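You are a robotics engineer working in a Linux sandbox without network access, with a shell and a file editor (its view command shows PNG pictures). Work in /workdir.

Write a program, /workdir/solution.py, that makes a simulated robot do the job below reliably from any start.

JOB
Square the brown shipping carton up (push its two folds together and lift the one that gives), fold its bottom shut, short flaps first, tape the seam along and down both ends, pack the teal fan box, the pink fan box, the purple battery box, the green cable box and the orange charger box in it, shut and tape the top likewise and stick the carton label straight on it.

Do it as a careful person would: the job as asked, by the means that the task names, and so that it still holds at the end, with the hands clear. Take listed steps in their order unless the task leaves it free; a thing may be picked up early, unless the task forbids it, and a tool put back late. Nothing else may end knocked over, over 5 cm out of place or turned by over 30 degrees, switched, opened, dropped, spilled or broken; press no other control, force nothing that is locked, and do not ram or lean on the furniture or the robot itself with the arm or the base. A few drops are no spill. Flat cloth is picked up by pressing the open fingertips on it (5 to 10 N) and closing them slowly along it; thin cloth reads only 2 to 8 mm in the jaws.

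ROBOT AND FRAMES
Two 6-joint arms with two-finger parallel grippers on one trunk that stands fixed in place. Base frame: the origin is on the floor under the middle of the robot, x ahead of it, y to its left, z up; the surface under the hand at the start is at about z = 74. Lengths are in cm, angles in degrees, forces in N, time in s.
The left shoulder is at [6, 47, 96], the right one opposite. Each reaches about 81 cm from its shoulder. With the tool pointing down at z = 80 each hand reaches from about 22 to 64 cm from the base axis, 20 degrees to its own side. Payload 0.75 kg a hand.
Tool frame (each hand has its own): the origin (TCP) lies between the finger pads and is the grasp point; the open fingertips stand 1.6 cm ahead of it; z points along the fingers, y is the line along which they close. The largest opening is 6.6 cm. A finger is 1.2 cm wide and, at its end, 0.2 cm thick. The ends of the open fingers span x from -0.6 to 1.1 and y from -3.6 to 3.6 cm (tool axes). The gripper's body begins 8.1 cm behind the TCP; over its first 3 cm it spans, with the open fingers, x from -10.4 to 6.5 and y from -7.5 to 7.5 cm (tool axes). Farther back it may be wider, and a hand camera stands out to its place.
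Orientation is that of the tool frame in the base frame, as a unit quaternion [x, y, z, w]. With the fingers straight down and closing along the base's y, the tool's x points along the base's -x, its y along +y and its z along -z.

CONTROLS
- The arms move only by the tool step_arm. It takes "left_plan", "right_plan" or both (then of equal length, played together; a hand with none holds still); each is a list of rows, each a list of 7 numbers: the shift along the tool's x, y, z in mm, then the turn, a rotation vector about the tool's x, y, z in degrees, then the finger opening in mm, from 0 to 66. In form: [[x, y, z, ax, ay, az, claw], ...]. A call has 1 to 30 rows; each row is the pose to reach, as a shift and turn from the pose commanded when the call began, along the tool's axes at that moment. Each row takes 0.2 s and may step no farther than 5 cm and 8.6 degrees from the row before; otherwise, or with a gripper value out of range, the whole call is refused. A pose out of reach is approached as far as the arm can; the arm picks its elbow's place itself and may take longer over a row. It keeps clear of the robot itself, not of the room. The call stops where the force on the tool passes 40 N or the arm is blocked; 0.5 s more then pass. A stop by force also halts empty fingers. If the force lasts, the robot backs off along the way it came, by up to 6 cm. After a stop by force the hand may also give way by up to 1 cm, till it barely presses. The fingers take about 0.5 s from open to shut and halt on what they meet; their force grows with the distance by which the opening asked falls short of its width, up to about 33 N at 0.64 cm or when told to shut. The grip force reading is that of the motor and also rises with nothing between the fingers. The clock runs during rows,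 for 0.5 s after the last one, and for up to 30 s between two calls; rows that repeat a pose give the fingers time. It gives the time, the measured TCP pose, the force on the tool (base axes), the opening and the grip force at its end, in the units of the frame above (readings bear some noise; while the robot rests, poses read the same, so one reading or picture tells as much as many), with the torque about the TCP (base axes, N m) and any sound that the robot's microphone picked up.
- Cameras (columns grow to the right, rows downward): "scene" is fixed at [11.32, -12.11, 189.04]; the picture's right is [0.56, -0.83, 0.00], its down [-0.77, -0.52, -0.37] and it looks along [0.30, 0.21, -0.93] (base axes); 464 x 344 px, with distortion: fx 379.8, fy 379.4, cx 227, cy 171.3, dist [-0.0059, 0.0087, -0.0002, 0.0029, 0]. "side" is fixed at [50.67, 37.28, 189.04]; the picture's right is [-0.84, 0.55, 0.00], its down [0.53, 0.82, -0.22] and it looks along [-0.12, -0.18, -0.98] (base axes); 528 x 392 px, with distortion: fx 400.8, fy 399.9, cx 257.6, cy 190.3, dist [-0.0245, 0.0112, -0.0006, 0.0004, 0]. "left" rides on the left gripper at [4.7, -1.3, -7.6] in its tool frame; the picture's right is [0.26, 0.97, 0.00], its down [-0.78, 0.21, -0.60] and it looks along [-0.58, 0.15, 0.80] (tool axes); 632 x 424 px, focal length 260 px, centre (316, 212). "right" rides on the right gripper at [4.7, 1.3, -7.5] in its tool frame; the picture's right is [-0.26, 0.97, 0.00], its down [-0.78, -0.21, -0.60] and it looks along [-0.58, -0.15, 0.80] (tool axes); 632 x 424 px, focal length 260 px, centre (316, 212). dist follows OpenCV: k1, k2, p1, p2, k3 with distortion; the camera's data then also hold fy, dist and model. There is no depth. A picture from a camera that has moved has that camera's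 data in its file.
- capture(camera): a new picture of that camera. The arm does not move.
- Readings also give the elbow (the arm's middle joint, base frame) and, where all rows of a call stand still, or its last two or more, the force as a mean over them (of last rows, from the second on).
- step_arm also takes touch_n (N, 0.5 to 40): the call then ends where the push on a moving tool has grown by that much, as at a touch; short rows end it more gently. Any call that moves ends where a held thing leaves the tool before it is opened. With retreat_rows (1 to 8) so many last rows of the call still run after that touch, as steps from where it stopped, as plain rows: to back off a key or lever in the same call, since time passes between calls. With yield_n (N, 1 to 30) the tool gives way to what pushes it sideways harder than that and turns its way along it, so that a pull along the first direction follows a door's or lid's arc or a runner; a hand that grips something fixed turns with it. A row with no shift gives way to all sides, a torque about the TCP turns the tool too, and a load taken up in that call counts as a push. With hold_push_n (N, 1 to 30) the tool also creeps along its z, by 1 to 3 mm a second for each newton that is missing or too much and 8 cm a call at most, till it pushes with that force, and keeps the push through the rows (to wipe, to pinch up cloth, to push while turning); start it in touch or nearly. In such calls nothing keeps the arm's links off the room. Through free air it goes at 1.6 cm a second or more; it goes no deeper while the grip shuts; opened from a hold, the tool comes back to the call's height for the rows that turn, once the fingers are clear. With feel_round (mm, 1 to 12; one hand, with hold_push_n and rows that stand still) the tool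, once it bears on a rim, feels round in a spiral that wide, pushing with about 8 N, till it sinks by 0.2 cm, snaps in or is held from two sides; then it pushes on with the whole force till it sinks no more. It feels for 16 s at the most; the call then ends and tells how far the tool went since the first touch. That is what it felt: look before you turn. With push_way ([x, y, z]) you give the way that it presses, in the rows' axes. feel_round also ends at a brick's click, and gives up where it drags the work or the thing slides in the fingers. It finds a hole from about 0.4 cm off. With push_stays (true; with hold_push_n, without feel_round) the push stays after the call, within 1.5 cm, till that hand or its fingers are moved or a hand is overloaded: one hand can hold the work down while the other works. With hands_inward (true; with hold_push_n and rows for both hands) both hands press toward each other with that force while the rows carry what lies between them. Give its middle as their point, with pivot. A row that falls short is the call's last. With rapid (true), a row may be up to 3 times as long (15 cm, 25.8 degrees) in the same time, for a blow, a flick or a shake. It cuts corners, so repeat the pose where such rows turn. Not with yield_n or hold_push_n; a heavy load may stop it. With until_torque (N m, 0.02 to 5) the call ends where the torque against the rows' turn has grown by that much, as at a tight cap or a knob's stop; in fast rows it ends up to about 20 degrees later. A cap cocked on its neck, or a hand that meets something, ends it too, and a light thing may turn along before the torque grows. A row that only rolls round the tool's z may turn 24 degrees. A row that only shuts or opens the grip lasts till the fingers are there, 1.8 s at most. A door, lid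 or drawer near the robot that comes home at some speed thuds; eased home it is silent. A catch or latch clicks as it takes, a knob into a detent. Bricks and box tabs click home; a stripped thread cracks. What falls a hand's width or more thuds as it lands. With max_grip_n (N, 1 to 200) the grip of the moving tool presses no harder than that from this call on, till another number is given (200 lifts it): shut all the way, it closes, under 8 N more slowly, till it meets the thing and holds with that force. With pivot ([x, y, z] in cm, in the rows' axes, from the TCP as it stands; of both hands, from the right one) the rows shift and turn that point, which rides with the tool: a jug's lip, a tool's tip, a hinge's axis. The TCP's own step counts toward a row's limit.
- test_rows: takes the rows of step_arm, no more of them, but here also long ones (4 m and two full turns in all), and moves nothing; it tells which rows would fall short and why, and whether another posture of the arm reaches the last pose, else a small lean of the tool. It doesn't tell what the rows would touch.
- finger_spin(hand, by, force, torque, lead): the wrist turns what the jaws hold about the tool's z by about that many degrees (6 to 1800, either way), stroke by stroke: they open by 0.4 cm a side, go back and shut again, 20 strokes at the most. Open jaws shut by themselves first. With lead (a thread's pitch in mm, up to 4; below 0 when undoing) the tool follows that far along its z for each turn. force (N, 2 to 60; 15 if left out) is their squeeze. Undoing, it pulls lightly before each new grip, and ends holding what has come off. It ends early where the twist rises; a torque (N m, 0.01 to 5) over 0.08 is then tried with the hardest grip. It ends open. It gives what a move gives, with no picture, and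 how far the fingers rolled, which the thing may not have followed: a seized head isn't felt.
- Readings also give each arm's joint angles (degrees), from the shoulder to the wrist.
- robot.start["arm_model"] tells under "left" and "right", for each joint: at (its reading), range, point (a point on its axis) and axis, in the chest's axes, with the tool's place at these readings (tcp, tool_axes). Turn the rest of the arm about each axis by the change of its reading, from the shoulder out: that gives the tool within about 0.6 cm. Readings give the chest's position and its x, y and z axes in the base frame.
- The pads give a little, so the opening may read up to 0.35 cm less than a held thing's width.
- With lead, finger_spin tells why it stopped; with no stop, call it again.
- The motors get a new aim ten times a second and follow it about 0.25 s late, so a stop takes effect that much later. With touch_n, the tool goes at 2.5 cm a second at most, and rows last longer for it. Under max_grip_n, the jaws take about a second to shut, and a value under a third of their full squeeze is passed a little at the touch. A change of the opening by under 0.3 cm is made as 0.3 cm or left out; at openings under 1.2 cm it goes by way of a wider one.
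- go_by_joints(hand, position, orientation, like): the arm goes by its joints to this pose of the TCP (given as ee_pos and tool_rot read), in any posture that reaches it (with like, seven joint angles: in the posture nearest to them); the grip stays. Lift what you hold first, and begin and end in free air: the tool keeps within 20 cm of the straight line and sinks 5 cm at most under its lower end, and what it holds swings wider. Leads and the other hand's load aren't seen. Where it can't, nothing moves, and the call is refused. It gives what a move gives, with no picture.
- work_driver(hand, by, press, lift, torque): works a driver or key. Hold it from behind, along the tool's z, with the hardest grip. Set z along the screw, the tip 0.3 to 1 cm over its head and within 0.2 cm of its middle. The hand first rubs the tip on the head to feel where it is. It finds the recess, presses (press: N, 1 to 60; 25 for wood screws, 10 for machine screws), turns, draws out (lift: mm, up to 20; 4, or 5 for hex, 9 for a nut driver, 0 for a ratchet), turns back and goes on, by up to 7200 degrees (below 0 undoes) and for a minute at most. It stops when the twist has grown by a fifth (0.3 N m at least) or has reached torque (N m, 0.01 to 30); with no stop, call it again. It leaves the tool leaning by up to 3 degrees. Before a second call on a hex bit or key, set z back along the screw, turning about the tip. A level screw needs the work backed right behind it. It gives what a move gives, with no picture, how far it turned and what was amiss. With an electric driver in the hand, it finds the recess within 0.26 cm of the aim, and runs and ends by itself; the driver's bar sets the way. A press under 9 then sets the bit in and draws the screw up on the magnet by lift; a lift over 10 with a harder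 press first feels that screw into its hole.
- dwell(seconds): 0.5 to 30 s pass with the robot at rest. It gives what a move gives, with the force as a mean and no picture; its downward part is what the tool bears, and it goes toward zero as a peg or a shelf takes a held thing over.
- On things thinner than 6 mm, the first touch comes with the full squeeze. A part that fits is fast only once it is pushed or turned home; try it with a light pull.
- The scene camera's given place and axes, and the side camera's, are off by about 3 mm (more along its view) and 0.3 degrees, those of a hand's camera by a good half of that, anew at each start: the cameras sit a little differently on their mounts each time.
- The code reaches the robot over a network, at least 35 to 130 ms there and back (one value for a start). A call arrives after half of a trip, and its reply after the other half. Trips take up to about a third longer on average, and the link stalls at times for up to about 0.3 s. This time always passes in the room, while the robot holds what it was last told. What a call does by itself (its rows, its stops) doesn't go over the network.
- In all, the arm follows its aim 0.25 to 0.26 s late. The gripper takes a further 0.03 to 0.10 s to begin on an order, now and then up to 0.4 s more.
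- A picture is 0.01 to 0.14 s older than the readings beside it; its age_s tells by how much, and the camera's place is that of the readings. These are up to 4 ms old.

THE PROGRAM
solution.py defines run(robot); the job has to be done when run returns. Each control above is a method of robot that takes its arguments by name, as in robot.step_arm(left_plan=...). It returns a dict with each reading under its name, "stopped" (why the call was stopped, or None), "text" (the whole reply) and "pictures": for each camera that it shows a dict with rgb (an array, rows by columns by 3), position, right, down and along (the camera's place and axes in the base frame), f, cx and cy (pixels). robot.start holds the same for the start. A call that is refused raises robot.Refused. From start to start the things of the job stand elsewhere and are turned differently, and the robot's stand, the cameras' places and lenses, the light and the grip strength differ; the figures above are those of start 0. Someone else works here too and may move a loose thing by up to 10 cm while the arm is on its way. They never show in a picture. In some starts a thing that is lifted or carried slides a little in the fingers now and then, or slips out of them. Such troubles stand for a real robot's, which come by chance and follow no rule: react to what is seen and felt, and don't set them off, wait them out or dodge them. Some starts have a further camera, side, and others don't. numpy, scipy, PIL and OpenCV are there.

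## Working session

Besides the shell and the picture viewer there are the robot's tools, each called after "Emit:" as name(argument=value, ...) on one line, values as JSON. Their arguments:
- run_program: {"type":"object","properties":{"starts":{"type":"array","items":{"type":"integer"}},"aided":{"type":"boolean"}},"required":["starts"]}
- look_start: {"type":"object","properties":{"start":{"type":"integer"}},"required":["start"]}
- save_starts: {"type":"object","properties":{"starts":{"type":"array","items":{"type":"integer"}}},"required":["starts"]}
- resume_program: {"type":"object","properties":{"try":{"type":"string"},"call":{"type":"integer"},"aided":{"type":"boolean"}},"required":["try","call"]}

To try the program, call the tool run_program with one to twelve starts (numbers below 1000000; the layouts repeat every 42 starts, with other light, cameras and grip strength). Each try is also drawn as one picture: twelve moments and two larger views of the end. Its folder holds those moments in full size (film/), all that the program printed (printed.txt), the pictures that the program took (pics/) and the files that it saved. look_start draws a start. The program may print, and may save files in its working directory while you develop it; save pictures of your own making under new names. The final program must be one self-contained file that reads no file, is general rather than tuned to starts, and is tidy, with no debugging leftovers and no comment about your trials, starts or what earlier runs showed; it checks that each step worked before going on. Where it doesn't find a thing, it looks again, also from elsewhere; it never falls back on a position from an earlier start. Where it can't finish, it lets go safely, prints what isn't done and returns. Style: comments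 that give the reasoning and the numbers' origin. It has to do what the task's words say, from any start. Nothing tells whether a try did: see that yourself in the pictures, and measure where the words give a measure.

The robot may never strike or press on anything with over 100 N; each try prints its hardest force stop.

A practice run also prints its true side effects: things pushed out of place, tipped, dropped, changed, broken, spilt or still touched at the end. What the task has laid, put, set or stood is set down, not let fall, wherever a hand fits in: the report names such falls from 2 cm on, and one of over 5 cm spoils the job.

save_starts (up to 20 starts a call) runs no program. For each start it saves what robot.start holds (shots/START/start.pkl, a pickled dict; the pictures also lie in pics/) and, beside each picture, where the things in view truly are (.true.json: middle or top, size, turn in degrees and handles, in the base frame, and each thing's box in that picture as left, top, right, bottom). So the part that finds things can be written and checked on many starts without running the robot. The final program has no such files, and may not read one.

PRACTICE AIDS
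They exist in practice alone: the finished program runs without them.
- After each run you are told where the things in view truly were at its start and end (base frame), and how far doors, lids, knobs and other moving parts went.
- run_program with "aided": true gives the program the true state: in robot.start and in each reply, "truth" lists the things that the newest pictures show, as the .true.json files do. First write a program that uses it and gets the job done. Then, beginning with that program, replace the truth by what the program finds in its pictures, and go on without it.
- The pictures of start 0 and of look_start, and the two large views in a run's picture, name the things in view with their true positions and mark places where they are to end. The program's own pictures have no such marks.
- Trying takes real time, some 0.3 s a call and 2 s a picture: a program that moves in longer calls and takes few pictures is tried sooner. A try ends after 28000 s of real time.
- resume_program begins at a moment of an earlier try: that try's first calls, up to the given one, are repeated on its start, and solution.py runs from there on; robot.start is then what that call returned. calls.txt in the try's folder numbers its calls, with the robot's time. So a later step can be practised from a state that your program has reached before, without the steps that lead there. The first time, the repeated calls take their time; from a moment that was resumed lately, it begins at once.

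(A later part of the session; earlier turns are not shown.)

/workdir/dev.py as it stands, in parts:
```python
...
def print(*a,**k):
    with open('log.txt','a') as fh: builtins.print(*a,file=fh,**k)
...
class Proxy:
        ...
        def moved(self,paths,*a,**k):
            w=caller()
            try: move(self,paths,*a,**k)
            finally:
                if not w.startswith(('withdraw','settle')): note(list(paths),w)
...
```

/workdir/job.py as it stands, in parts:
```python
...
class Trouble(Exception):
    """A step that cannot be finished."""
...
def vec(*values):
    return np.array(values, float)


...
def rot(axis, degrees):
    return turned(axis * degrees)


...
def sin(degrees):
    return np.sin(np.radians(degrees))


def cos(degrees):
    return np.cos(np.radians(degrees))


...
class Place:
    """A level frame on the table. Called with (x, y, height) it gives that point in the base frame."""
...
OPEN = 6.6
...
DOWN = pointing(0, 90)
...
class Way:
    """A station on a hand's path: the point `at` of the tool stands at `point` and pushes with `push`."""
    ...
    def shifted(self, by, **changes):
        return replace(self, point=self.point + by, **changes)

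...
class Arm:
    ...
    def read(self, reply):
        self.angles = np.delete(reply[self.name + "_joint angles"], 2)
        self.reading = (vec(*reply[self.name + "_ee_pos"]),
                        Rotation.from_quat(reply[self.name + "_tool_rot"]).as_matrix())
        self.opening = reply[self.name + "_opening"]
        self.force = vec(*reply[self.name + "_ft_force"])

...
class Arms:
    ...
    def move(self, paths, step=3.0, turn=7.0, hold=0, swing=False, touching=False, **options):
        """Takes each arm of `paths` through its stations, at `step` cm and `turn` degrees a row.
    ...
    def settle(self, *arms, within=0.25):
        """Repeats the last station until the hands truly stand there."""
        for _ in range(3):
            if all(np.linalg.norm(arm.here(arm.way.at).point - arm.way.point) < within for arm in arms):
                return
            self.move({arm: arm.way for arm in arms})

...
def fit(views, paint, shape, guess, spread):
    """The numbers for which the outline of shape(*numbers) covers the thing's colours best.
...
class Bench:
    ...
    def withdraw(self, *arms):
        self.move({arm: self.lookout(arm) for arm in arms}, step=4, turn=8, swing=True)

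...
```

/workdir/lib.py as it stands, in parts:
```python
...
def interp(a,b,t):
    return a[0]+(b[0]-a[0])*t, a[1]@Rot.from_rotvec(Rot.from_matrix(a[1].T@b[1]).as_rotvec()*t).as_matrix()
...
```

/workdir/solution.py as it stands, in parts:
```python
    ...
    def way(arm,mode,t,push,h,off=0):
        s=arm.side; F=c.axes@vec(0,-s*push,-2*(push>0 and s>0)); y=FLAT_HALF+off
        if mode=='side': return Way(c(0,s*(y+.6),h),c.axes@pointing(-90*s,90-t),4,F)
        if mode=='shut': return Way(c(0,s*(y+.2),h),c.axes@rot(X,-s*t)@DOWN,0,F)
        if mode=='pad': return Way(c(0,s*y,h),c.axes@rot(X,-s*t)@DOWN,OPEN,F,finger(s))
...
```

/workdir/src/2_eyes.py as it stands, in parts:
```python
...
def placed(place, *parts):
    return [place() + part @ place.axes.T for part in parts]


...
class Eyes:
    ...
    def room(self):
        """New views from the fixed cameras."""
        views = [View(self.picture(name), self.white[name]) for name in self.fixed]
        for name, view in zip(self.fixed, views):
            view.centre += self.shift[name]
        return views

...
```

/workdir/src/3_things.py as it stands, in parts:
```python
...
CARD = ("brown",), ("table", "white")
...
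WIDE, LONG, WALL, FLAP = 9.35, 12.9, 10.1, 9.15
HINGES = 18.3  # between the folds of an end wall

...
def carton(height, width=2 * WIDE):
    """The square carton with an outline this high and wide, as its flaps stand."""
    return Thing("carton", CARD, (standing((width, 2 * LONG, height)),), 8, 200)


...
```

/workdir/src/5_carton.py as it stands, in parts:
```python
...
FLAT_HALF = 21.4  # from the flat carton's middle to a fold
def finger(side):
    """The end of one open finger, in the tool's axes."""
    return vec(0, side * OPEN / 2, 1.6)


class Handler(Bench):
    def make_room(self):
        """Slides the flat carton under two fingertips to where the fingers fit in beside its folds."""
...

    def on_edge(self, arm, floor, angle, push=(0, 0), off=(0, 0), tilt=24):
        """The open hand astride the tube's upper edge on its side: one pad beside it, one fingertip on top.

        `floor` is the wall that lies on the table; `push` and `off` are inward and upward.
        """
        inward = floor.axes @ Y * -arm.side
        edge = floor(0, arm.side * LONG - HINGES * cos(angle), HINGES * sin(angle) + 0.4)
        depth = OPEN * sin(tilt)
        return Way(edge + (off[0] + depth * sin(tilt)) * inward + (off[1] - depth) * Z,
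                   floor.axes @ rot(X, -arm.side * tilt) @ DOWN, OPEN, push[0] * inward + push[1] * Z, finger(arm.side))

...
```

```bash
cd /workdir; cat dev.py go.sh out.sh build.sh; cat solution.py
```

```text
"""development harness: logging, checkpoints, peeks"""
import sys,pickle,glob,os,time,traceback,inspect
sys.path.insert(0,'/workdir')
import job
from job import *
from PIL import Image,ImageDraw
np.set_printoptions(precision=1,suppress=True,linewidth=200)
import builtins
def print(*a,**k):
    with open('log.txt','a') as fh: builtins.print(*a,file=fh,**k)
job.print=print
class Proxy:
    def __init__(s,robot,n=0): s._r=robot; s.n=n; s.start=robot.start; s.last=robot.start; s.truth=robot.start.get('truth',[]); s.Refused=robot.Refused; s.clock=0; s.pics=[]
    def __getattr__(s,k):
        if k.startswith('_'): raise AttributeError(k)
        f=getattr(s._r,k)
        def call(**kw):
            r=f(**kw); s.n+=1; s.truth=r.get('truth',s.truth); s.clock=r.get('clock',s.clock)
            if k!='capture':
                s.last=r
                odd={a:str(b)[:70] for a,b in r.items() if any(w in a for w in('reach','stopped in','heard','left the','slid'))}
                if odd: print('   !',s.n,odd)
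            return r
        return call
    def __getstate__(s): return {'n':s.n}
def f(v,n=1): return ' '.join(f'{x:.{n}f}' for x in v)
def state(truth,names=()):
    out=[]
    for t in truth:
        n=t['name'].replace('brown shipping carton','').strip()
        if 'now' in t:
            if abs(t['now'])>0.5 and n not in('back wall','right wall'): out.append(''.join(w[0] for w in n.split())+f"{t['now']:.0f}")
        elif n=='': out.append(f"C[{f(t['centre'])}]{t['yaw']:.0f}/{t['tilt']}")
        elif any(w in n for w in names): out.append(f"{n.split()[0]}[{f(t.get('centre',t.get('top')))}]{t['yaw']:.0f}/{t.get('tilt')}")
    return ' '.join(sorted(out))
def harness(first=0,last=99,ckpt=None,peek=(),log=(),cams=None,names=(),custom=None,size=30,every=lambda w:True):
    def run(robot):
        P=Proxy(robot)
        if ckpt:
            J=pickle.load(open(glob.glob(f'/workdir/runs/{ckpt}*/ck{first}.pkl')[0],'rb')); P.n=J.arms.robot.n
            J.arms.robot=J.eyes.robot=P
        else: J=Job(P)
        cur=[first]; shots=[]; move=Arms.move; grip=Arms.grip
        def note(arms,where):
            if cur[0] not in log and cur[0] not in peek or not every(where): return
            if cur[0] in peek:
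                for c in cams or J.eyes.fixed:
                    v=View(P.capture(camera=c)['pictures'][c],1)
                    if c in J.eyes.fixed and J.carton:
                        px,d=v.project(J.carton(0,0,12)[None]); r=size*v.focal[0]/d[0]; u,w=px[0]
                        im=Image.fromarray(v.rgb).crop((u-r,w-r*.8,u+r,w+r*.8)).resize((300,240),Image.BICUBIC)
                    else: im=Image.fromarray(v.rgb).resize((300,240))
                    ImageDraw.Draw(im).text((2,2),f'{P.n} {where}',fill=(255,255,0)); shots.append(im)
            print(f'#{P.n} {where}',*[f"{a.name[0].upper()} e[{f(a.here(a.way.at).point-a.way.point)}] F[{f(a.force,0)}] o{a.opening:.1f}" for a in arms],'|',state(P.truth,names))
        def caller():
            fr=inspect.stack()[2]; return f'{fr.function}:{fr.lineno}'
        def moved(self,paths,*a,**k):
            w=caller()
            try: move(self,paths,*a,**k)
            finally:
                if not w.startswith(('withdraw','settle')): note(list(paths),w)
        def gripped(self,claw,*arms,**k): w=caller(); grip(self,claw,*arms,**k); note(arms,w)
        Arms.move=moved; Arms.grip=gripped; J.move=J.arms.move
        hand,room=Eyes.hand,Eyes.room; views=[]
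        def keep(v): views.append((cur[0],P.n,{k:x for k,x in vars(v).items() if k not in('masks','sums')},P.truth))
        def hand2(self,arm): v=hand(self,arm); keep(v); return v
        def room2(self): V=room(self); [keep(v) for v in V]; return V
        Eyes.hand,Eyes.room=hand2,room2
        try:
            if custom: custom(J,P)
            for i,(name,step) in enumerate(J.steps()):
                if i<first or i>last or custom: continue
                cur[0]=i; t=time.process_time(); step()
                c=J.carton; print(f'== {i} {name}: call {P.n} t={P.clock:.0f} cpu={time.process_time()-t:.0f} carton {c.x:.1f} {c.y:.1f} {c.yaw:.0f} |',state(P.truth,names))
                mv=J.move; J.move=None; pickle.dump(J,open(f'ck{i+1}.pkl','wb')); J.move=mv
        except Exception as e:
            print('FAILED in',cur[0],'call',P.n,repr(e),[f'{t.name}:{t.lineno}' for t in traceback.extract_tb(e.__traceback__)[1:] if t.name not in('moved','gripped')])
        finally:
            Arms.move,Arms.grip,Eyes.hand,Eyes.room=move,grip,hand,room
            pickle.dump(views,open('views.pkl','wb'))
            for k in range(0,len(shots),24):
                S=shots[k:k+24]; W=Image.new('RGB',(300*min(6,len(S)),240*-(-len(S)//6)))
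                for j,im in enumerate(S): W.paste(im,(j%6*300,j//6*240))
                W.save(f'peek{k//24}.png')
    return run
def load_views(run):
    out=[]
    for step,n,d,T in pickle.load(open(glob.glob(f'/workdir/runs/{run}*/views.pkl')[0],'rb')):
        v=View.__new__(View); v.__dict__.update(d,masks={},sums={},step=step,n=n,truth=T); out.append(v)
    return out
#!/bin/bash
# go.sh "harness args"
cd /workdir; ./build.sh && printf "import sys\nsys.path.insert(0,'/workdir')\nfrom dev import *\nrun=harness($1)\n" > solution.py
#!/bin/bash
cd /workdir; n=${1:-$(ls runs | tail -1 | cut -d_ -f1)}
for d in runs/${n}*; do echo "--- $d"; cut -c1-${W:-200} $d/log.txt | grep -E "${G:-.}" | tail -${N:-60}; done
#!/bin/bash
cd /workdir; cat src/[0-9]_*.py > job.py; python3 -c "import job"
import sys
sys.path.insert(0,'/workdir')
from dev import *
def test(J,P):
    L,R=J.both
    c=J.carton
    def way(arm,mode,t,push,h,off=0):
        s=arm.side; F=c.axes@vec(0,-s*push,-2*(push>0 and s>0)); y=FLAT_HALF+off
        if mode=='side': return Way(c(0,s*(y+.6),h),c.axes@pointing(-90*s,90-t),4,F)
        if mode=='shut': return Way(c(0,s*(y+.2),h),c.axes@rot(X,-s*t)@DOWN,0,F)
        if mode=='pad': return Way(c(0,s*y,h),c.axes@rot(X,-s*t)@DOWN,OPEN,F,finger(s))
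    th=lambda:([t['now'] for t in P.truth if t['name'].endswith(('left wall','right wall'))]+[180-t['now'] for t in P.truth if t['name'].endswith('back wall')])[0]
    def trial(l,r):
        J.move({L:way(L,*l,0,4,1.2),R:way(R,*r,0,4,1.2)},swing=True)
        J.move({L:[way(L,*l,0,3,1.2),way(L,*l,0,0,1.2)],R:[way(R,*r,0,3,1.2),way(R,*r,0,0.1,1.2)]},touching=True)
        J.move({L:[way(L,*l,2,0),way(L,*l,8,0)],R:[way(R,*r,2,0.1),way(R,*r,8,0.1)]},step=.7)
        up=1.6; out=[]
        for F in (12,16,20,24,28):
            J.move({L:way(L,*l,F,0),R:way(R,*r,F,up)},step=.5,hold=1); out.append(round(th(),1))
            if th()>4: break
        print(l,r,out)
        J.move({L:[way(L,*l,4,0),way(L,*l,0,0,1.2),way(L,*l,0,3,1.2)],R:[way(R,*r,4,0),way(R,*r,0,0,1.2),way(R,*r,0,3,1.2)]},touching=True)
    J.move({L:way(L,'side',12,0,12,1),R:way(R,'pad',16,0,12,1)},swing=True)
    for r in (('shut',12),('shut',5),('shut',18),('shut',26),('side',5),('side',12),('pad',28)):
        for l in (('shut',12),('shut',20),('side',16)): trial(l,r)
run=harness(first=1,ckpt='067',custom=test)
```

```bash
cd /workdir; cat exp.py
```

```text
from lib import *
def gun_pose(roller,phi,head=90,ug=-8.5):
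    """tool pose for the in-line gun: roller centre, handle elevation phi, nose heading head"""
    f=rot(Z,head)@X; c,s=np.cos(np.radians(phi)),np.sin(np.radians(phi))
    u=f*c-Z*s; v=f*s+Z*c
    return np.array(roller,float)-(14.1-ug)*u+3.2*v, frame(u,y=v)
def take_gun(b,g=None):
    b.move(right=[([28,-26,106],DOWN,66),([31,-30,92],DOWN,66)])
    if g is None: b.shot('side'); g=b.thing('gun')
    G=rot(Z,g['yaw']); c=np.array(g['centre']); c[2]=0
    R=G@DOWN
    p=c+G@vec(-8.5,-1.8,76.9)
    b.move(right=(p+vec(0,0,8),R,56))
    b.move(right=(p,R,56),step=1.2)
    b.grip('right',0)
    L=23.5
    def arc(a): return p+G@vec(L-L*np.cos(np.radians(a)),0,L*np.sin(np.radians(a)))
    b.play({'right':[(arc(a),R,0) for a in np.linspace(0,50,11)[1:]]+[(arc(50),G@rot(Y,-t)@DOWN,0) for t in np.linspace(0,40,9)[1:]]})
    b.shot('side','right',name='inline'); b.show('gun')
    b.move(right=(arc(50)+vec(0,0,10),R),turn=5)
    b.shot('side','right',name='up'); b.show('gun')
def clamp_pose(h,mid,yaw,phi,half,beta=40):
    """open fingertips on an end wall, half cm from the point mid"""
    s=SIDE[h]; C=rot(Z,yaw)
    R=C@rot(Y,phi)@frame([0,s*np.cos(np.radians(beta)),-np.sin(np.radians(beta))],x=vec(0,s,1))
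    return mid-C@Y*s*half-1.6*R[:,2]-0.8*R[:,0],R
def tumble(b,centre,yaw,grip,to,yaw2,rise,phi0=-40,name='tu'):
    """quarter turn, near side up. grip: clamp point relative to the centre (carton axes)"""
    C=rot(Z,yaw); mid=centre+C@grip
    up={h:clamp_pose(h,mid+vec(0,0,8),yaw,phi0,18) for h in SIDE}
    swing(b,**{h:(ik(h,*up[h])[0],66) for h in SIDE})
    b.move(**{h:(*clamp_pose(h,mid,yaw,phi0,16),66) for h in SIDE},step=2)
    b.move(**{h:(*clamp_pose(h,mid,yaw,phi0,12.9),66) for h in SIDE},step=0.8)
    def at(c,yw,a,f=7,half=12.8):
        m=c+rot(Z,yw)@rot(Y,a)@grip
        return {h:(*loaded(h,*clamp_pose(h,m,yw,phi0+a,half),rot(Z,yw)@Y*SIDE[h]*f,ik(h,*clamp_pose(h,m,yw,phi0+a,half))[0]),66) for h in SIDE}
    b.move(**at(centre,yaw,0,10,11.8),step=0.5,hold=1)
    tip={h:b.pose(h)[0]+b.pose(h)[1]@vec(0.8,0,1.6) for h in SIDE}
    half=(tip['left']-tip['right'])@C@Y/2; centre=centre+C@Y*(((tip['left']+tip['right'])/2-mid)@C@Y); print('half',half,centre)
    at0=at; at=lambda c,yw,a,f=10,d=0: at0(c,yw,a,f,half+d)
    b.shot('scene','side',name=name+'0'); b.flaps()
    b.move(**at(centre+vec(0,0,3),yaw,0),step=0.7); b.shot('scene','side',name=name+'1'); b.flaps()
    b.move(**at(vec(to[0],to[1],centre[2]+3),yaw2,0),step=1); b.shot('scene'); b.flaps()
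    for a0 in (0,30,60):
        way=[at(vec(to[0],to[1],74+rise(a)+2),yaw2,a) for a in np.linspace(a0,a0+30,7)[1:]]
        b.move(**{h:[w[h] for w in way] for h in SIDE},step=1.5,turn=5)
        b.shot('scene','side',name=name+f'_{a0}'); b.flaps()
    b.move(**at(to-vec(0,0,0.2),yaw2,90),step=0.5,hold=1)
    b.move(**at(to,yaw2,90,0,0.7),step=0.5)
    b.move(**at(to,yaw2,90,0,5),step=1.5)
    b.shot('scene','side',name=name+'3'); b.flaps()

def flap_pose(h,centre,yaw,pitch,skew=0,back=0,tilt=25,up=4.5,deep=2.5):
    """tool pinching the end flap that faces the robot while the tube lies (pitch 0); pitch 90: it stands"""
    s=-SIDE[h]; C=rot(Z,yaw)@rot(Y,pitch); S=rot(X,skew)
    p=centre+C@(vec(-14+deep,s*12.3,0)+S@vec(0,0,up))
    R=C@S@frame(rot(Y,tilt)@X,y=Y)
    return p-back*R[:,2],R
def low(pitch):
    a=np.radians(pitch); return 14.05*np.sin(a)+9.1*np.cos(a)

TIP=1.8
def on_flap(hinge,n,th,r,gap=0.45):
    a=np.radians(th); return hinge+r*(np.sin(a)*n+np.cos(a)*Z)+gap*(-np.cos(a)*n+np.sin(a)*Z)
def tip_pose(tip,R): return tip-TIP*R[:,2],R
def lean(toward,deg,R=DOWN):
    """tool down, its fingers leaning by deg toward the horizontal direction"""
    return rot(np.cross(-Z,toward),deg)@R
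def straddle(h,c,yaw,roll,deep=4.5,up=0.0,d=0.0,el=45,side=1):
    """fingers round the side edge of a long flap (side 1: far, -1: near); c: middle of the rim; the tips stand deep cm inside the end wall"""
    s=SIDE[h]; C=rot(Z,yaw); S=rot(Y,-side*roll)
    R=C@S@lean(Y*s,90-el,rot(Z,90*s)@DOWN)
    tip=c+C@(X*side*9.1+S@vec(-side*d,-s*(12.5-deep),up))
    return tip-1.7*R[:,2],R
def stand(b,centre,yaw,sk,to):
    P=lambda c,yw,pit,**k:{h:flap_pose(h,c,yw,pit,**k) for h in SIDE}
    pre=P(centre+vec(0,0,6),yaw,0,skew=sk,back=9)
    swing(b,**{h:(ik(h,*pre[h])[0],55) for h in SIDE})
    b.move(**P(centre,yaw,0,skew=sk,back=7),step=2)
    b.move(**P(centre,yaw,0,skew=sk),step=1)
    b.move(**{h:(None,None,0) for h in SIDE},hold=3)
    b.move(**P(centre+Z*2,yaw,0),step=0.6,turn=3)
    way=[P(vec(np.interp(a,[0,25,90],[36.5,36.5,to[0]]),to[1],74+low(a)+1.5),0,a) for a in np.linspace(0,90,19)]
    b.move(**{h:[w[h] for w in way] for h in SIDE},step=2,turn=5)
    b.move(**P(vec(*to,88),0,90),step=0.5,hold=1)
    b.move(**{h:(None,None,40) for h in SIDE},hold=2)
    b.move(**{h:(b.cmd[h][0]+vec(-1,0,5),lean(-X,10)) for h in SIDE},step=1.5)
def rim(b):
    b.shot('side'); t=b.thing('shipping carton'); yaw=t['yaw']+90
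    return vec(*t['centre'][:2],93.1)+rot(Z,yaw)@X*9.15+rot(Z,yaw)@Y*0.3,yaw
def jaw_on(h,c,yaw,side,outer,roll,claw=66,deep=4.5,el=45):
    """open hand whose outer fingertip stands at outer=(inward, up) from the long flap's hinge"""
    s=SIDE[h]; C=rot(Z,yaw); S=rot(Y,-side*roll)
    R=C@S@lean(Y*s,90-el,rot(Z,90*s)@DOWN)
    tip=c+C@(vec(side*(8.8-outer[0]),-s*(12.15-deep),outer[1])+S@vec(-side*claw/20,0,0))
    return tip-1.7*R[:,2],R,claw
def prefold(b,c,yaw,to=115):
    C=rot(Z,yaw); n={h:C@Y*SIDE[h] for h in SIDE}; H={h:c-n[h]*12.15-Z*0.4 for h in SIDE}
    R=lambda h,a:lean(n[h],40-max(0,a-70)*0.6,C@rot(Z,90*SIDE[h])@DOWN)
    b.move(**{h:(*tip_pose(H[h]-n[h]*3+Z*13,R(h,0)),0) for h in SIDE})
    b.move(**{h:[tip_pose(H[h]-n[h]*3+Z*7,R(h,0))]+[tip_pose(on_flap(H[h],n[h],a,6.5),R(h,a)) for a in np.linspace(0,to,12)] for h in SIDE},step=1.5)
    b.move(**{h:tip_pose(H[h]+n[h]*4+Z*8,R(h,0)) for h in SIDE})
def is_dry(b): return 'Dry' in str(type(b.r))
def shut_long(b,c,yaw,peek=lambda n:None):
    C=rot(Z,yaw); near=c-C@X*9.0; far=c+C@X*9.0
    S=lambda roll,claw,**k:(*straddle('right',c,yaw,roll,side=-1,el=45,**{'deep':5.0,**k}),claw)
    RL=lean(-C@Y,45,C@rot(Z,-90)@DOWN)
    L=lambda up:(*tip_pose(c+C@vec(2,12.5-5,up),RL),0)
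    b.move(left=[L(8),L(5)],right=[S(0,0,deep=-3,up=9,d=6),S(0,60,deep=-3,up=7),S(0,60,up=4)])
    want={'left':L(-1.3),'right':S(0,60,up=-1.2)}
    b.move(left=L(-3),right=S(0,60,up=-2.6),step=1.2); peek('a')
    b.move(right=(None,None,0),hold=3); peek('b')
    b.move(right=[S(r,0,up=-2.6+r/25,d=r/55*0.5) for r in range(5,56,5)]); peek('c')
    N=lambda a:tip_pose(on_flap(near+C@Y*5,C@X,a,6),RL)
    b.move(left=[L(8),N(30),N(55)]); peek('d')
    b.move(right=S(55,60,up=0,d=-2.8),step=0.8,hold=1); peek('d')
    p,R=b.cmd['right']; b.move(right=(p-R[:,2]*13,R),step=1.5); peek('e')
    b.move(left=[N(a) for a in (65,80,95)]+[(N(90)[0]-Z*3,RL)],step=1); peek('f')
    RF=lean(C@Y,45,C@rot(Z,90)@DOWN)
    F=lambda a:(*tip_pose(on_flap(far-C@Y*6,-C@X,a,7),RF),0)
    b.move(right=[(F(-20)[0]+vec(-4,-10,8),RF,0),(F(-20)[0]+vec(0,-10,2),RF),F(-20)])
    b.move(right=[F(a) for a in range(-10,111,10)],step=1.2); peek('g')
    b.move(left=[N(a) for a in (70,40,10)],right=[F(a) for a in (70,40,10)]); peek('h')
def fork(h,c,yaw,side,d,up,psi,claw=66,deep=4.0,el=45):
    """open hand, inner fingertip d inside the long flap's hinge line and up above the rim; psi lifts the outer finger"""
    s=SIDE[h]; C=rot(Z,yaw)
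    R=C@lean(Y*s,90-el,rot(Z,90*s)@DOWN)
    out=C@X*side; k=np.sign(R[:,1]@out)
    for sg in (1,-1):
        Q=R@rot(Z,sg*psi)
        if k*Q[2,1]>=-1e-9: break
    tip=c+C@vec(side*(9.0-d),-s*(12.5-deep),up)
    return tip+k*Q[:,1]*claw/20-1.7*Q[:,2],Q,claw
def press(b,h,pose,f,at=None):
    """command for standing at pose while pushing down with f"""
    p,R=pose[:2]
    return (*loaded(h,p,R,-Z*f,b.q(h),p+R[:,2]*1.7 if at is None else at),*pose[2:])
def overfold(b,c,yaw,to=172,r=6.5):
    C=rot(Z,yaw); n={h:C@Y*SIDE[h] for h in SIDE}; H={h:c-n[h]*12.7-Z*0.4 for h in SIDE}
    R=lambda h,a:lean(n[h],np.interp(a,[60,140],[30,0]),C@rot(Z,-90*SIDE[h])@DOWN)
    P=lambda h,a:tip_pose(on_flap(H[h],n[h],a,r,0.9),R(h,a))
    b.move(**{h:(*tip_pose(H[h]-n[h]*3+Z*13,R(h,0)),0) for h in SIDE})
    b.move(**{h:[tip_pose(H[h]-n[h]*3+Z*7,R(h,0))]+[P(h,a) for a in np.linspace(0,to,17)] for h in SIDE},step=1.5,hold=1)
    b.shot('side',name='of'); b.flaps()
    b.move(**{h:[P(h,a) for a in (to-20,125,100)]+[tip_pose(H[h]+n[h]*4+Z*12,R(h,0))] for h in SIDE})
def long_both(b,c,yaw,peek):
    C=rot(Z,yaw); sd={'left':-1,'right':1}
    R={h:lean(C@Y*SIDE[h],45,C@rot(Z,90*SIDE[h])@DOWN) for h in SIDE}
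    def P(h,a,y=0,r=6):
        return tip_pose(on_flap(c+C@vec(sd[h]*9.15,-SIDE[h]*y,0),-sd[h]*C@X,a,r,0.9),R[h])
    b.move(**{h:[P(h,-12,8,13),P(h,-20,1,7.5)] for h in SIDE}); peek('l0')
    b.move(**{h:[P(h,a,np.interp(a,[30,80],[1,6])) for a in range(-10,91,10)]+[press(b,h,P(h,95,6),4)] for h in SIDE},step=1.2); peek('l1')
def shut_long2(b,c,yaw,peek,refind=None):
    C=rot(Z,yaw)
    RL=lean(-C@Y,60,C@rot(Z,-90)@DOWN)
    L=lambda up:(*tip_pose(c+C@vec(1.5,12.7-4.5,up),RL),0)
    F=lambda d,up,psi,claw=66,deep=4.2:fork('right',c,yaw,-1,d,up,psi,claw,deep,el=30)
    b.move(left=[L(9),L(9),L(6)],right=[(F(4.5,12,0,deep=-4)[0],None,0),F(4.5,8,0,deep=-3),F(4.5,5,0,deep=2)])
    b.move(left=press(b,'left',L(-2),10),right=press(b,'right',F(4.5,-1.5,0),9),step=1.2,hold=1); peek('b')
    roll=lambda aa:[press(b,'right',F(np.interp(a,[0,30,85],[4.5,5,7.5]),-1.5,a),9) for a in aa]
    b.move(right=roll((15,30,45)),turn=5); peek('c')
    b.move(right=roll((60,75,85)),turn=5); peek('d')
    b.move(right=[press(b,'right',F(7.5,-1.5,85,k),9) for k in (58,50,44)],turn=5,hold=1); peek('e')
    if refind: c,yaw=refind(); C=rot(Z,yaw)
    R={h:lean(C@Y*SIDE[h],45,C@rot(Z,90*SIDE[h])@DOWN) for h in SIDE}
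    def P(h,sd,a,y=5,r=6): return (*tip_pose(on_flap(c+C@vec(sd*9.15,-SIDE[h]*y,0),-sd*C@X,a,r,0.9),R[h]),0)
    b.move(left=[L(4),P('left',1,30,16,9),P('left',1,-20,16,7.5),P('left',1,-20,5,7.5)]); peek('f')
    b.move(left=[P('left',1,a) for a in range(-10,91,10)]+[press(b,'left',P('left',1,95),8)],step=1.2); peek('g')
    p,Q=b.pose('right'); b.move(right=[(p+Z*1.5,Q,66),(p+Z*1.5-Q[:,2]*9,Q,66)],step=1.5); peek('h')
    b.move(right=[P('right',-1,0,18,7),P('right',-1,0,5,7)]); peek('i')
    b.move(right=[P('right',-1,a) for a in range(10,91,10)]+[press(b,'right',P('right',-1,95),5)],step=1.2); peek('j')
def aim(az,el,roll=0):
    """tool pointing to azimuth az, el below level; roll 0: small camera under it, fingers close level"""
    z=rot(Z,az)@rot(Y,el)@X
    return frame(z,y=rot(Z,az)@-Y*-1)@rot(Z,roll)
def prong(R,k,tip,claw):
    """pose whose fingertip on the side k of the tool's y stands at tip"""
    return tip-k*R[:,1]*claw/20-1.7*R[:,2],R,claw
def shut_long3(b,c,yaw,peek,refind=None):
    C=rot(Z,yaw); at=lambda x,y,z:c+C@vec(x,y,z)
    A=lambda up:(*tip_pose(at(4,-12.7+4.5,up),aim(yaw+90,30)),0)
    I=lambda d,up,psi,claw=66,deep=4.2:prong(aim(yaw-90,30,-psi),1,at(d-9,12.5-deep,up),claw)
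    b.move(right=[A(9),A(9),A(6)],left=[(I(4.5,12,0,deep=-4)[0],None,0),I(4.5,8,0,deep=-3),I(4.5,5,0,deep=2)])
    b.move(right=press(b,'right',A(-2),9),left=press(b,'left',I(4.5,-1.5,0),8),step=1.2,hold=1); peek('b')
    b.move(left=[press(b,'left',I(np.interp(a,[0,30,85],[4.5,5,8]),-1.5,a),8) for a in (15,30,45,60,75,85)],turn=5); peek('c')
    b.move(left=[press(b,'left',I(8,-1.5,85,k),8) for k in (58,50,42)],turn=5,hold=1); peek('d')
    e=(b.pose('left')[0]-b.cmd['left'][0])[2]-0.7
    J=lambda d,psi,claw,ex=0:press(b,'left',I(d,-1.5+e-ex,psi,claw),8)
    b.move(left=[J(8,85,42),J(9,70,42),J(10,50,46),J(10.8,30,54)],turn=5,step=0.6); peek('e')
    b.move(left=[J(11.5,10,60),J(11.5,0,60,1.5)],turn=5,step=0.6,hold=1); peek('f')
    N=lambda w:tip_pose(at(5.3-9.15,-7,w),aim(yaw+45,62))
    b.move(right=[A(3),tip_pose(at(1,-9,4),aim(yaw+90,62)),N(4),press(b,'right',N(-0.5),14)],step=1.5,hold=1); peek('g')
    p,Q=b.pose('left'); b.move(left=[(p+Z*2,Q,66),(p+Z*3-Q[:,2]*8,Q,66)],step=1.5)
    if refind: c,yaw=refind(); C=rot(Z,yaw)
    def P(a,y,r=6.7,az=-90): return prong(aim(yaw+az,48),1,on_flap(at(9.15,y,0),-C@X,a,r,0.9),66)
    b.move(left=[P(30,18,9),P(-20,17,7),P(-20,4,7)]); peek('h')
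    b.move(left=[P(a,4,np.interp(a,[50,90],[7,6])) for a in range(-10,91,10)]+[press(b,'left',P(100,4,5.8),10)],step=1.2); peek('i')
    p,Q=b.pose('right'); b.move(right=[(p+Z*2,Q),(p+Z*5-Q[:,2]*9,Q,66)],step=1.5); peek('j')
def gun_push(b,roller,phi,F,head=90,h='right'):
    p,R=gun_pose(roller,phi,head)
    return (*loaded(h,p,R,np.array(F,float),b.q(h),np.array(roller,float)),0)
def roller_of(b,h='right',ug=-8.5):
    p,R=b.pose(h); return p+(14.1-ug)*R[:,2]-3.2*R[:,1]
def true_gun(b):
    g=b.thing('gun')
    if not g: return None
    c=np.array(g['centre']); d=c-np.array(g['handles'][0])
    hd=np.degrees(np.arctan2(d[1],d[0])); hd=g['yaw']
    f=rot(Z,hd)@X
    phi=-np.degrees(np.arctan2(d[2],d@f))+10.95
    cs,sn=np.cos(np.radians(phi)),np.sin(np.radians(phi))
    return c+14.1*(f*cs-Z*sn)-5*(f*sn+Z*cs),phi,hd
def gun_note(b):
    t=true_gun(b); pc,Rc=b.cmd['right']; R=b.pose('right')[1]
    print('  roller cmd',pc+22.6*Rc[:,2]-3.2*Rc[:,1],'read',roller_of(b),f'{np.degrees(np.arcsin(-R[2,2])):.0f}','true',t and (t[0],round(float(t[1]),1),t[2]))
def put_gun(b,g):
    G=rot(Z,g['yaw']); c=np.array(g['centre']); c[2]=0
    R=G@DOWN; p=c+G@vec(-8.5,-1.8,76.9); L=23.5
    arc=lambda a:p+G@vec(L-L*np.cos(np.radians(a)),0,L*np.sin(np.radians(a)))
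    b.move(right=[(vec(33,-30,112),DOWN),(arc(50)+Z*9,R),(arc(50)+Z*2,G@rot(Y,-40)@DOWN)],turn=6)
    b.play({'right':[(arc(50),G@rot(Y,-t)@DOWN,0) for t in np.linspace(40,0,9)]+[(arc(a),R,0) for a in np.linspace(50,0,11)[1:]]+[(p-Z*0.6,R,0)]*2})
    b.grip('right',56)
    b.move(right=(p+Z*12,R))
def wall_pose(h,c,yaw,n,t,z,out=0,el=62,claw=0):
    """shut fingers on the wall whose normal (carton axes) is n; t along the wall"""
    N=rot(Z,yaw)@n; half=abs(n[0])*9.35+abs(n[1])*12.9
    tip=vec(c[0],c[1],z)+N*(half+out)+np.cross(Z,N)*t
    return tip,N
def turn90(b,c,yaw,n,t,z,to,by=90):
    """n: normal of the left hand's wall"""
    def pose(h,cc,yw,out,up=0,f=0):
        tip,N=wall_pose(h,cc,yw,-SIDE[h]*n,t,z+up,out)
        R=aim(np.degrees(np.arctan2(-N[1],-N[0])),62)
        # keep the hand's roll near its natural one
        R=lean(-N,28,rot(Z,90*SIDE[h])@DOWN)
        p,R=tip_pose(tip,R)
        if f: p,R=loaded(h,p,R,unit(vec(cc[0],cc[1],z)-tip)*f,b.q(h),tip)
        return p,R,0
    b.move(**{h:[pose(h,c,yaw,3,12),pose(h,c,yaw,2.5)] for h in SIDE},step=2.5)
    b.move(**{h:[pose(h,c,yaw,0,0,5)]+[pose(h,c+(to-c)*a/by,yaw+a,0,0,5) for a in np.linspace(0,by,13)[1:]] for h in SIDE},step=1.3)
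    b.move(**{h:[pose(h,to,yaw+by,2.5),pose(h,to,yaw+by,3,12)] for h in SIDE},step=2.5)
def flip(b,c,yaw,to,peek):
    def pose(h,cc,yw,z,th,out=0,f=0):
        C=rot(Z,yw); N=-SIDE[h]*C@Y
        R=C@rot(Y,-th)@aim(90*SIDE[h],35*np.cos(np.radians(th)),180)
        tip=vec(cc[0],cc[1],z)+N*(12.9+out); p=tip-1.7*R[:,2]
        if f: p,R=loaded(h,p,R,-N*f,like[h],tip); like[h]=nearest_ik(h,p,R,like[h])
        return p,R,66
    swing(b,**{h:(ik(h,*pose(h,c,yaw,101,0,6)[:2])[0],66) for h in SIDE})
    b.move(**{h:[pose(h,c,yaw,86.3,0,3)] for h in SIDE},step=2.5)
    like={h:b.q(h) for h in SIDE}
    b.move(**{h:pose(h,c,yaw,86.3,0,-0.5,10) for h in SIDE},step=0.8,hold=1); peek('f0')
    b.move(**{h:pose(h,c,yaw,92,0,-0.5,10) for h in SIDE},step=1.2); peek('f1')
    for a0 in (0,60,120):
        b.move(**{h:[pose(h,c+(to-c)*a/180,yaw*(1-a/180),92,a,-0.5,10) for a in np.linspace(a0,a0+60,11)[1:]] for h in SIDE},step=2,turn=7); peek(f'f{a0+60}')
    b.move(**{h:pose(h,to,0,80,180,-0.5,10) for h in SIDE},step=1.2,hold=1); peek('f2')
    b.move(**{h:pose(h,to,0,80.5,180,3) for h in SIDE},step=1.2)
    b.move(**{h:pose(h,to,0,98,180,8) for h in SIDE}); peek('f3')
def carton(b):
    b.shot('side'); T={t['name'].replace('brown shipping carton','').strip():t for t in b.truth}
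    t=T.get('inside'); return vec(*t['centre'][:2],0),t['yaw']+90
def turn(b,c,yaw,corner,z,to,by,f=6):
    """corner: azimuth of the left hand's corner in the carton's axes"""
    K=vec(9.33,12.88,0)*np.sign(rot(Z,corner)@X); bis=unit(np.sign(K))
    like={h:b.q(h) for h in SIDE}
    def pose(h,cc,yw,out,up=0,f=0):
        C=rot(Z,yw); N=-SIDE[h]*C@bis
        tip=vec(cc[0],cc[1],z+up)-SIDE[h]*C@K+N*(out-3.3)
        R=aim(np.degrees(np.arctan2(-N[1],-N[0])),68)
        p=tip-1.7*R[:,2]
        if f: p,R=loaded(h,p,R,unit(vec(cc[0],cc[1],z)-tip)*f,like[h],tip)
        return p,R,66
    b.move(**{h:[pose(h,c,yaw,1.5,6.5),pose(h,c,yaw,1.8)] for h in SIDE},step=2.5)
    b.move(**{h:[pose(h,c,yaw,0,0,f)]+[pose(h,c+(to-c)*a/by,yaw+a,0,0,f) for a in np.linspace(0,by,13)[1:]] for h in SIDE},step=1.3)
    b.move(**{h:[pose(h,to,yaw+by,1.5),pose(h,to,yaw+by,1.2,6.5)] for h in SIDE},step=2.5)
def carton(b):
    b.shot('side'); T={t['name'].replace('brown shipping carton','').strip():t for t in b.truth}
    if 'inside' not in T: b.shot('scene'); T={t['name'].replace('brown shipping carton','').strip():t for t in b.truth}
    t=T['inside']; return vec(*t['top'][:2],0),t['yaw']+90
def stroke(b,c,az,half,top,to,az2,f=7):
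    """az: the azimuth of the left hand's wall"""
    like={h:b.q(h) for h in SIDE}
    def pose(h,cc,a,out,up=0,f=0):
        N=-SIDE[h]*rot(Z,a)@X
        tip=vec(cc[0],cc[1],top-3+up)+N*(half+out)
        R=aim(np.degrees(np.arctan2(-N[1],-N[0])),58)
        p=tip-1.7*R[:,2]
        if f: p,R=loaded(h,p,R,-N*f,like[h],tip)
        return p,R,66
    b.move(**{h:[pose(h,c,90+(az-90)*0.6,2,6.5),pose(h,c,az,3,4.5),pose(h,c,az,3)] for h in SIDE},step=2.5)
    b.move(**{h:[pose(h,c,az,0,0,f)]+[pose(h,c+(to-c)*k,az+(az2-az)*k,0,0,f) for k in np.linspace(0,1,13)[1:]] for h in SIDE},step=1.3)
    b.move(**{h:[pose(h,to,az2,1.5),pose(h,to,az2,2,4),pose(h,to,90+(az2-90)*0.6,1,6.5)] for h in SIDE},step=2.5)
def lay_over(b,c,yaw,to,peek):
    g=vec(-5,0,0.6)
    def pose(h,cc,yw,z,th,out=0,f=0):
        C=rot(Z,yw); N=-SIDE[h]*C@Y
        R=C@rot(X,-SIDE[h]*6)@rot(Y,th+10)@aim(90*SIDE[h],0)
        tip=vec(cc[0],cc[1],z)+C@rot(Y,th)@g+N*(12.9+out); p=tip-1.6*R[:,2]
        if f: p,R=loaded(h,p,R,-N*f,like[h],tip)
        return p,R,66
    swing(b,**{h:(ik(h,*pose(h,c,yaw,96,0,4)[:2])[0],66) for h in SIDE})
    b.move(**{h:[pose(h,c,yaw,87.4,0,3)] for h in SIDE},step=2.5)
    like={h:b.q(h) for h in SIDE}
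    b.move(**{h:pose(h,c,yaw,87.6,0,-0.3,10) for h in SIDE},step=0.8,hold=1); peek('f0')
    b.move(**{h:pose(h,c,yaw,91,0,-0.3,10) for h in SIDE},step=1.2); peek('f1')
    zc=lambda a:74+14.05*np.cos(np.radians(a))+9.35*np.sin(np.radians(a))+3
    b.move(**{h:[pose(h,c+(to-c)*min(1,a/40),yaw*(1-a/90),zc(a),a,-0.3,10) for a in np.linspace(0,90,16)[1:]] for h in SIDE},step=2,turn=7); peek('f2')
    b.move(**{h:pose(h,to,0,82.3,90,-0.3,10) for h in SIDE},step=1,hold=1); peek('f3')
    b.move(**{h:pose(h,to,0,83,90,3) for h in SIDE},step=1.2)
    b.move(**{h:pose(h,to,0,98,90,6) for h in SIDE}); peek('f4')
```

```bash
cd /workdir; cat runs/050_start13/solution.py; cat runs/068_start13/log.txt; ls runs | tail -30
```

```text
import sys
sys.path.insert(0,'/workdir')
from exp import *
def run(robot):
    b=Bot(robot); b.quiet=False
    def peek(n,cams=('scene',)):
        b.shot(*cams,name=n); gun_note(b)
    x=31.3
    G=lambda y,z,phi,fy=0,fz=0:gun_push(b,vec(x,y,z),phi,[0,fy,fz])
    b.move(right=G(-2,93.5,45,0,-8),step=0.8,hold=1); peek('a')
    b.move(right=G(-7,93.5,45,-4,-8),step=1); peek('b')
    b.move(right=G(-13,93.5,40,-4,-8),step=1); peek('c')
    b.move(right=G(-15,93.5,35,-4,-6),step=1); peek('d')
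    b.move(right=G(-17,93.5,30,-4,-3),step=1); peek('e')
    b.move(right=G(-17,91,30,0,-3),step=1); peek('f')
    b.move(right=G(-15,91,30,6,-3),step=1); peek('g')
    b.move(right=G(-15,86,30,6,-3),step=1); peek('h')
    b.move(right=G(-15,86,48,6,-3),step=1.5,turn=4); peek('i')
    b.move(right=G(-15.5,86,65,6,-3),step=1.5,turn=4); peek('j')
    b.move(right=G(-17,85,65,0,-3),step=1.5,turn=4); peek('k')
    b.move(right=G(-23,85,65),step=1.5,turn=4); peek('l',('side','scene','right')); b.flaps()
('shut', 12) ('shut', 12) [2.0, 5.7]
('shut', 20) ('shut', 12) [2.0, 6.1]
('side', 16) ('shut', 12) [2.0, 5.8]
('shut', 12) ('shut', 5) [2.6, 5.8]
('shut', 20) ('shut', 5) [5.6]
('side', 16) ('shut', 5) [2.0, 5.7]
('shut', 12) ('shut', 18) [2.0, 5.9]
('shut', 20) ('shut', 18) [5.4]
('side', 16) ('shut', 18) [2.0, 2.0, 2.0, 2.0, 2.0]
('shut', 12) ('shut', 26) [2.0, 2.0, 2.0, 2.0, 2.0]
('shut', 20) ('shut', 26) [2.0, 2.0, 2.0, 2.0, 2.0]
   ! 109 {'stopped in row 2 (left hand)': 'the force on the tool passed its limit at 40 N (the readings are from '}
FAILED in 1 call 109 Trouble('the arm was stopped: stopped in row 2 (left hand): the force on the tool passed its limit at 40 N (the readings are from after the stop); the commanded pose is now the measured one') ['test:25', 'trial:15', 'move:290']
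042_start13
043_start13
044_start13
045_start13
046_start13
047_start13
048_start13
049_start13
050_start13
051_start13
052_start13
053_start13
054_start13
055_start13
056_start13
057_start13
058_start13
059_start13
060_start13
061_start0
061_start13
061_start5
062_start0
062_start13
063_start0
064_start0
065_start0
066_start0
067_start13
068_start13
```

View /workdir/start0/pics/000_scene.png

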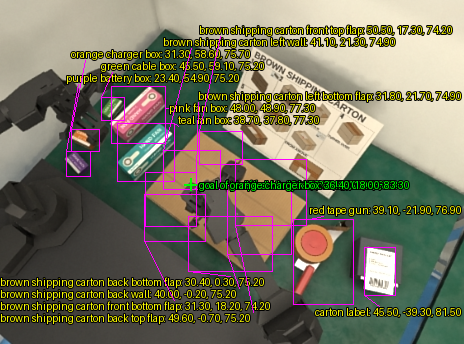

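```bash
cd /workdir; python3 - <<'E'
import re
p='src/3_things.py'; s=open(p).read()
old=s[s.index('HINGES = 18.3'):s.index('def carton(')]
new='''BOARD = 0.35  # the card's thickness; the folds lie in its inner face


def upper_edge(side, angle):
    """Of the carton lying open toward the robot, its end walls at `angle` to the table (90 is square)."""
    across = 2 * (WIDE - BOARD)
    return vec(0, side * (LONG - BOARD + BOARD * sin(angle)) - across * cos(angle), 2 * BOARD + across * sin(angle))


def tube(x, y, yaw, angle):
    section = [vec(0, LONG, 0), vec(0, -LONG, 0), upper_edge(1, angle), upper_edge(-1, angle)]
    return placed(Place(x, y, yaw), np.array([p + X * k * (WALL / 2 + FLAP) for p in section for k in (-1, 0, 1)]))


'''
s=s.replace(old,new); open(p,'w').write(s)
p='src/5_carton.py'; s=open(p).read()
old=s[s.index('    def on_edge('):]
new='''    def on_edge(self, arm, floor, angle, push=(0, 0), off=(0, 0)):
        """The open hand astride the tube's upper edge on its side: one pad beside it, one fingertip on top.

        `floor` is the wall that lies on the table; `push` and `off` are inward and upward.
        """
        inward, tilt = floor.axes @ Y * -arm.side, np.interp(angle, (10, 30), (18, 24))
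        depth = OPEN * sin(tilt)
        return Way(floor(*upper_edge(arm.side, angle)) + (off[0] + depth * sin(tilt)) * inward + (off[1] - depth) * Z,
                   floor.axes @ rot(X, -arm.side * tilt) @ DOWN, OPEN, push[0] * inward + push[1] * Z, finger(arm.side))

    def at_fold(self, floor, angle, push, off=0.0, height=0.0):
        """The left fingers as a stop at the fold that stays down, leaning clear of the rising wall."""
        return Way(floor(0, LONG - 0.1 + off, height + np.interp(angle, (10, 40), (0, 0.5))),
                   floor.axes @ rot(X, -max(12, angle - 50)) @ DOWN, 0, floor.axes @ vec(0, -push, -push / 8))

    def prise(self):
        """Pushes the folds together and lifts the right one, which gives from about 16 N on."""
        floor = self.carton.moved(0, FLAT_HALF - LONG + BOARD)

        def go(*stations, **how):
            self.move({self.left: [self.at_fold(floor, *station) for station in stations],
                       self.right: [Way(floor(*upper_edge(-1, angle) + (0, 0.4 - off, height - 1.2)),
                                        floor.axes @ rot(X, 8 + 0.4 * angle) @ DOWN, 0, floor.axes @ Y * push)
                                    for angle, push, off, height in stations]}, **how)

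        go((2, 0, 1.3, 12), swing=True)
        go((2, 0, 1.3, 3))
        self.arms.settle(*self.both)
        go((2, 0, 1.3, 0), (2, 2, 0, 0), (2, 8, 0, 0), step=0.7)
        go((2, 18, 0, 0), (7, 20, 0, 0), (10, 18, 0, 0), (15, 14, 0, 0), (25, 10, 0, 0), (45, 6, 0, 0), step=0.6)
        go((35, 2, 0, 0), (20, 0, 0, 0), (12, 0, 1.3, 0), step=1.5, touching=True)
        self.move({self.right: replace(self.right.way.shifted(7 * Z), claw=OPEN)})
        self.carton = floor

    def open_up(self):
        """Raises the tube nearly square against the left fingers, sliding it along to give them room."""
        floor = self.carton
        self.move({self.right: [self.on_edge(self.right, floor, 12, off=(-1.3, 7)),
                                self.on_edge(self.right, floor, 12, off=(-1.3, 0))]}, step=1.5, touching=True)
        stations = [(floor.moved(0, -12.5 * (1 - cos(max(angle - 12, 0) * 80 / 68))), angle, push)
                    for angle, push in ((12, 6), (20, 7), (30, 6), (45, 5), (60, 4), (72, 4), (80, 4))]
        self.move({self.left: [self.at_fold(*station) for station in stations],
                   self.right: [self.on_edge(self.right, at, angle, (push, 0), (0, 0.3)) for at, angle, push in stations]},
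                  step=1, turn=4)
        self.carton = stations[-1][0]
        self.move({self.right: self.on_edge(self.right, self.carton, 80, (4, -10))})
        self.move({self.left: [self.at_fold(self.carton, 80, 0, 1.5, 2), self.at_fold(self.carton, 80, 0, 7, 14)]})
        self.withdraw(self.left)

    def bend(self, arm, start, to):
        """With the hand on the tube's edge leans it over. The downward push keeps it from sliding."""
        self.move({arm: [self.on_edge(arm, self.carton, a, (3, -10)) for a in np.linspace(start, to, 7)]},
                  step=1.2, hold=2)
        rest = to + 38 * arm.side
        self.move({arm: [*(self.on_edge(arm, self.carton, a, (0, -4)) for a in np.linspace(to, rest, 5)[1:]),
                         self.on_edge(arm, self.carton, rest, off=(-2.5, 2)),
                         self.on_edge(arm, self.carton, rest, off=(-4, 8))]}, step=1.5)
        self.withdraw(arm)

    def tube_angle(self):
        views = self.views(*self.both)
        numbers = self.carton.x, self.carton.y, self.carton.yaw, 80
        for spread in ((8, 8, 15, 70), (2, 2, 5, 10)):
            numbers = fit(views, CARD, tube, numbers, spread)
        self.carton = Place(*numbers[:3])
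        print('tube', np.round(numbers, 1))
        return numbers[3]

    def square(self):
        """Card springs back by about 38 degrees, so it is bent that far past square, and more if need be."""
        self.make_room()
        self.prise()
        self.open_up()
        beyond = 38
        self.bend(self.right, 80, 90 + beyond)
        angle = self.tube_angle()
        for _ in range(4):
            if abs(angle - 90) < 3:
                return
            arm = self.right if angle < 90 else self.left
            beyond = beyond + min(90 - angle, 10) if angle < 90 else 36
            self.move({arm: self.on_edge(arm, self.carton, angle, off=(-2, 8))}, swing=True)
            self.move({arm: [self.on_edge(arm, self.carton, angle, off=(-1.5, 1)),
                             self.on_edge(arm, self.carton, angle, (0, -10))]}, step=1.5)
            self.bend(arm, angle, 90 - beyond * arm.side)
            angle = self.tube_angle()
        if abs(angle - 90) > 7:
            raise Trouble("the carton does not stay square")
'''
s=s.replace(old,new); open(p,'w').write(s)
p='dev.py'; s=open(p).read()
s=s.replace("if abs(t['now'])>0.5 and n not in('back wall','right wall')","if abs(t['now'])>0.5")
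open(p,'w').write(s)
E
./go.sh "first=1,last=1,ckpt='067',peek=(1,),cams=('scene',)"
```

```text
(no output)
```

Emit:
resume_program(try="067_start13", call=33, aided=true)

```text
start 13: the program ran to its end; ended at 112 s after 56 calls; force stops 1, the hardest at 52 N; side effects: none; picture: runs/069_start13/film.png
truly, at the start (base frame, cm): brown shipping carton middle [31.7, 21.4, 74.2], turned -85.0 degrees; teal fan box middle [54.3, 35.9, 77.3], turned 176.0 degrees; brown shipping carton inside top [27.3, 21.0, 83.3], turned -85.0 degrees; pink fan box middle [52.5, 50.7, 77.3], turned -108.0 degrees; purple battery box middle [24.6, 47.3, 75.2], turned 79.0 degrees; green cable box middle [35.6, 38.8, 75.2], turned -166.0 degrees; orange charger box middle [32.9, 48.0, 75.7], turned -128.0 degrees; carton label middle [59.6, -34.6, 81.5], turned -96.0 degrees; brown shipping carton back wall middle [33.1, 3.4, 75.2], turned to 178.0 degrees (shut 90.0, open 0.0); brown shipping carton back bottom flap middle [23.5, 2.7, 75.2], turned to 0.0 degrees (shut 90.0, open 0.0); brown shipping carton right wall middle [33.4, -0.1, 74.5], turned to 2.0 degrees (shut 90.0, open 0.0); brown shipping carton right bottom flap middle [24.2, -0.8, 74.5], turned to -0.0 degrees (shut 90.0, open 0.0); brown shipping carton back top flap middle [42.7, 4.2, 75.2], turned to 0.0 degrees (shut 90.0, open 0.0); brown shipping carton right top flap middle [42.6, 0.7, 74.5], turned to -0.0 degrees (shut 90.0, open 0.0); brown shipping carton front bottom flap middle [22.1, 20.6, 74.2], turned to 0.0 degrees (shut 90.0, open 0.0); brown shipping carton left wall middle [31.4, 24.9, 74.9], turned to 2.0 degrees (shut 90.0, open 0.0)
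truly, at the end (base frame, cm): brown shipping carton middle [34.0, 7.4, 74.2], turned -87.0 degrees; teal fan box middle [54.7, 35.8, 77.3], turned 178.0 degrees; brown shipping carton inside top [29.5, 7.1, 83.3], turned -87.0 degrees; pink fan box middle [52.5, 50.7, 77.3], turned -108.0 degrees; purple battery box middle [24.6, 47.3, 75.2], turned 79.0 degrees; green cable box middle [35.6, 38.8, 75.2], turned -166.0 degrees; orange charger box middle [32.9, 48.0, 75.7], turned -128.0 degrees; carton label middle [59.6, -34.6, 81.5], turned -96.0 degrees; red tape gun middle [40.0, -29.0, 76.9], turned 4.0 degrees; brown shipping carton back wall middle [35.0, -10.6, 75.2], turned to 178.0 degrees (shut 90.0, open 0.0); brown shipping carton right bottom flap middle [26.0, -14.6, 74.5], turned to -0.1 degrees (shut 90.0, open 0.0); brown shipping carton back bottom flap middle [25.4, -11.1, 75.2], turned to 0.4 degrees (shut 90.0, open 0.0); brown shipping carton back top flap middle [44.6, -10.0, 75.2], turned to 0.4 degrees (shut 90.0, open 0.0); label feeder middle [62.2, -34.9, 77.7], turned -96.0 degrees; brown shipping carton front bottom flap middle [24.4, 6.8, 74.2], turned to 0.0 degrees (shut 90.0, open 0.0); brown shipping carton front top flap middle [43.6, 7.9, 74.2], turned to 0.2 degrees (shut 90.0, open 0.0)
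truly, parts that move: brown shipping carton back wall turns from 90 (shut) to 0 (open) degrees: 178 at the start, 178 to 178 on the way, 178 at the end; brown shipping carton back bottom flap turns from 90 (shut) to 0 (open) degrees: 0 at the start, 0 to 0.4 on the way, 0.4 at the end; brown shipping carton right wall turns from 90 (shut) to 0 (open) degrees: 2 at the start, 2 to 2 on the way, 2 at the end; brown shipping carton right bottom flap turns from 90 (shut) to 0 (open) degrees: -0 at the start, -0.1 to -0 on the way, -0.1 at the end; brown shipping carton back top flap turns from 90 (shut) to 0 (open) degrees: 0 at the start, 0 to 0.4 on the way, 0.4 at the end; brown shipping carton right top flap turns from 90 (shut) to 0 (open) degrees: -0 at the start, -0 to -0 on the way, -0 at the end; brown shipping carton front bottom flap turns from 90 (shut) to 0 (open) degrees: 0 at the start, 0 to 0 on the way, 0 at the end; brown shipping carton left wall turns from 90 (shut) to 0 (open) degrees: 2 at the start, 2 to 2 on the way, 2 at the end
```

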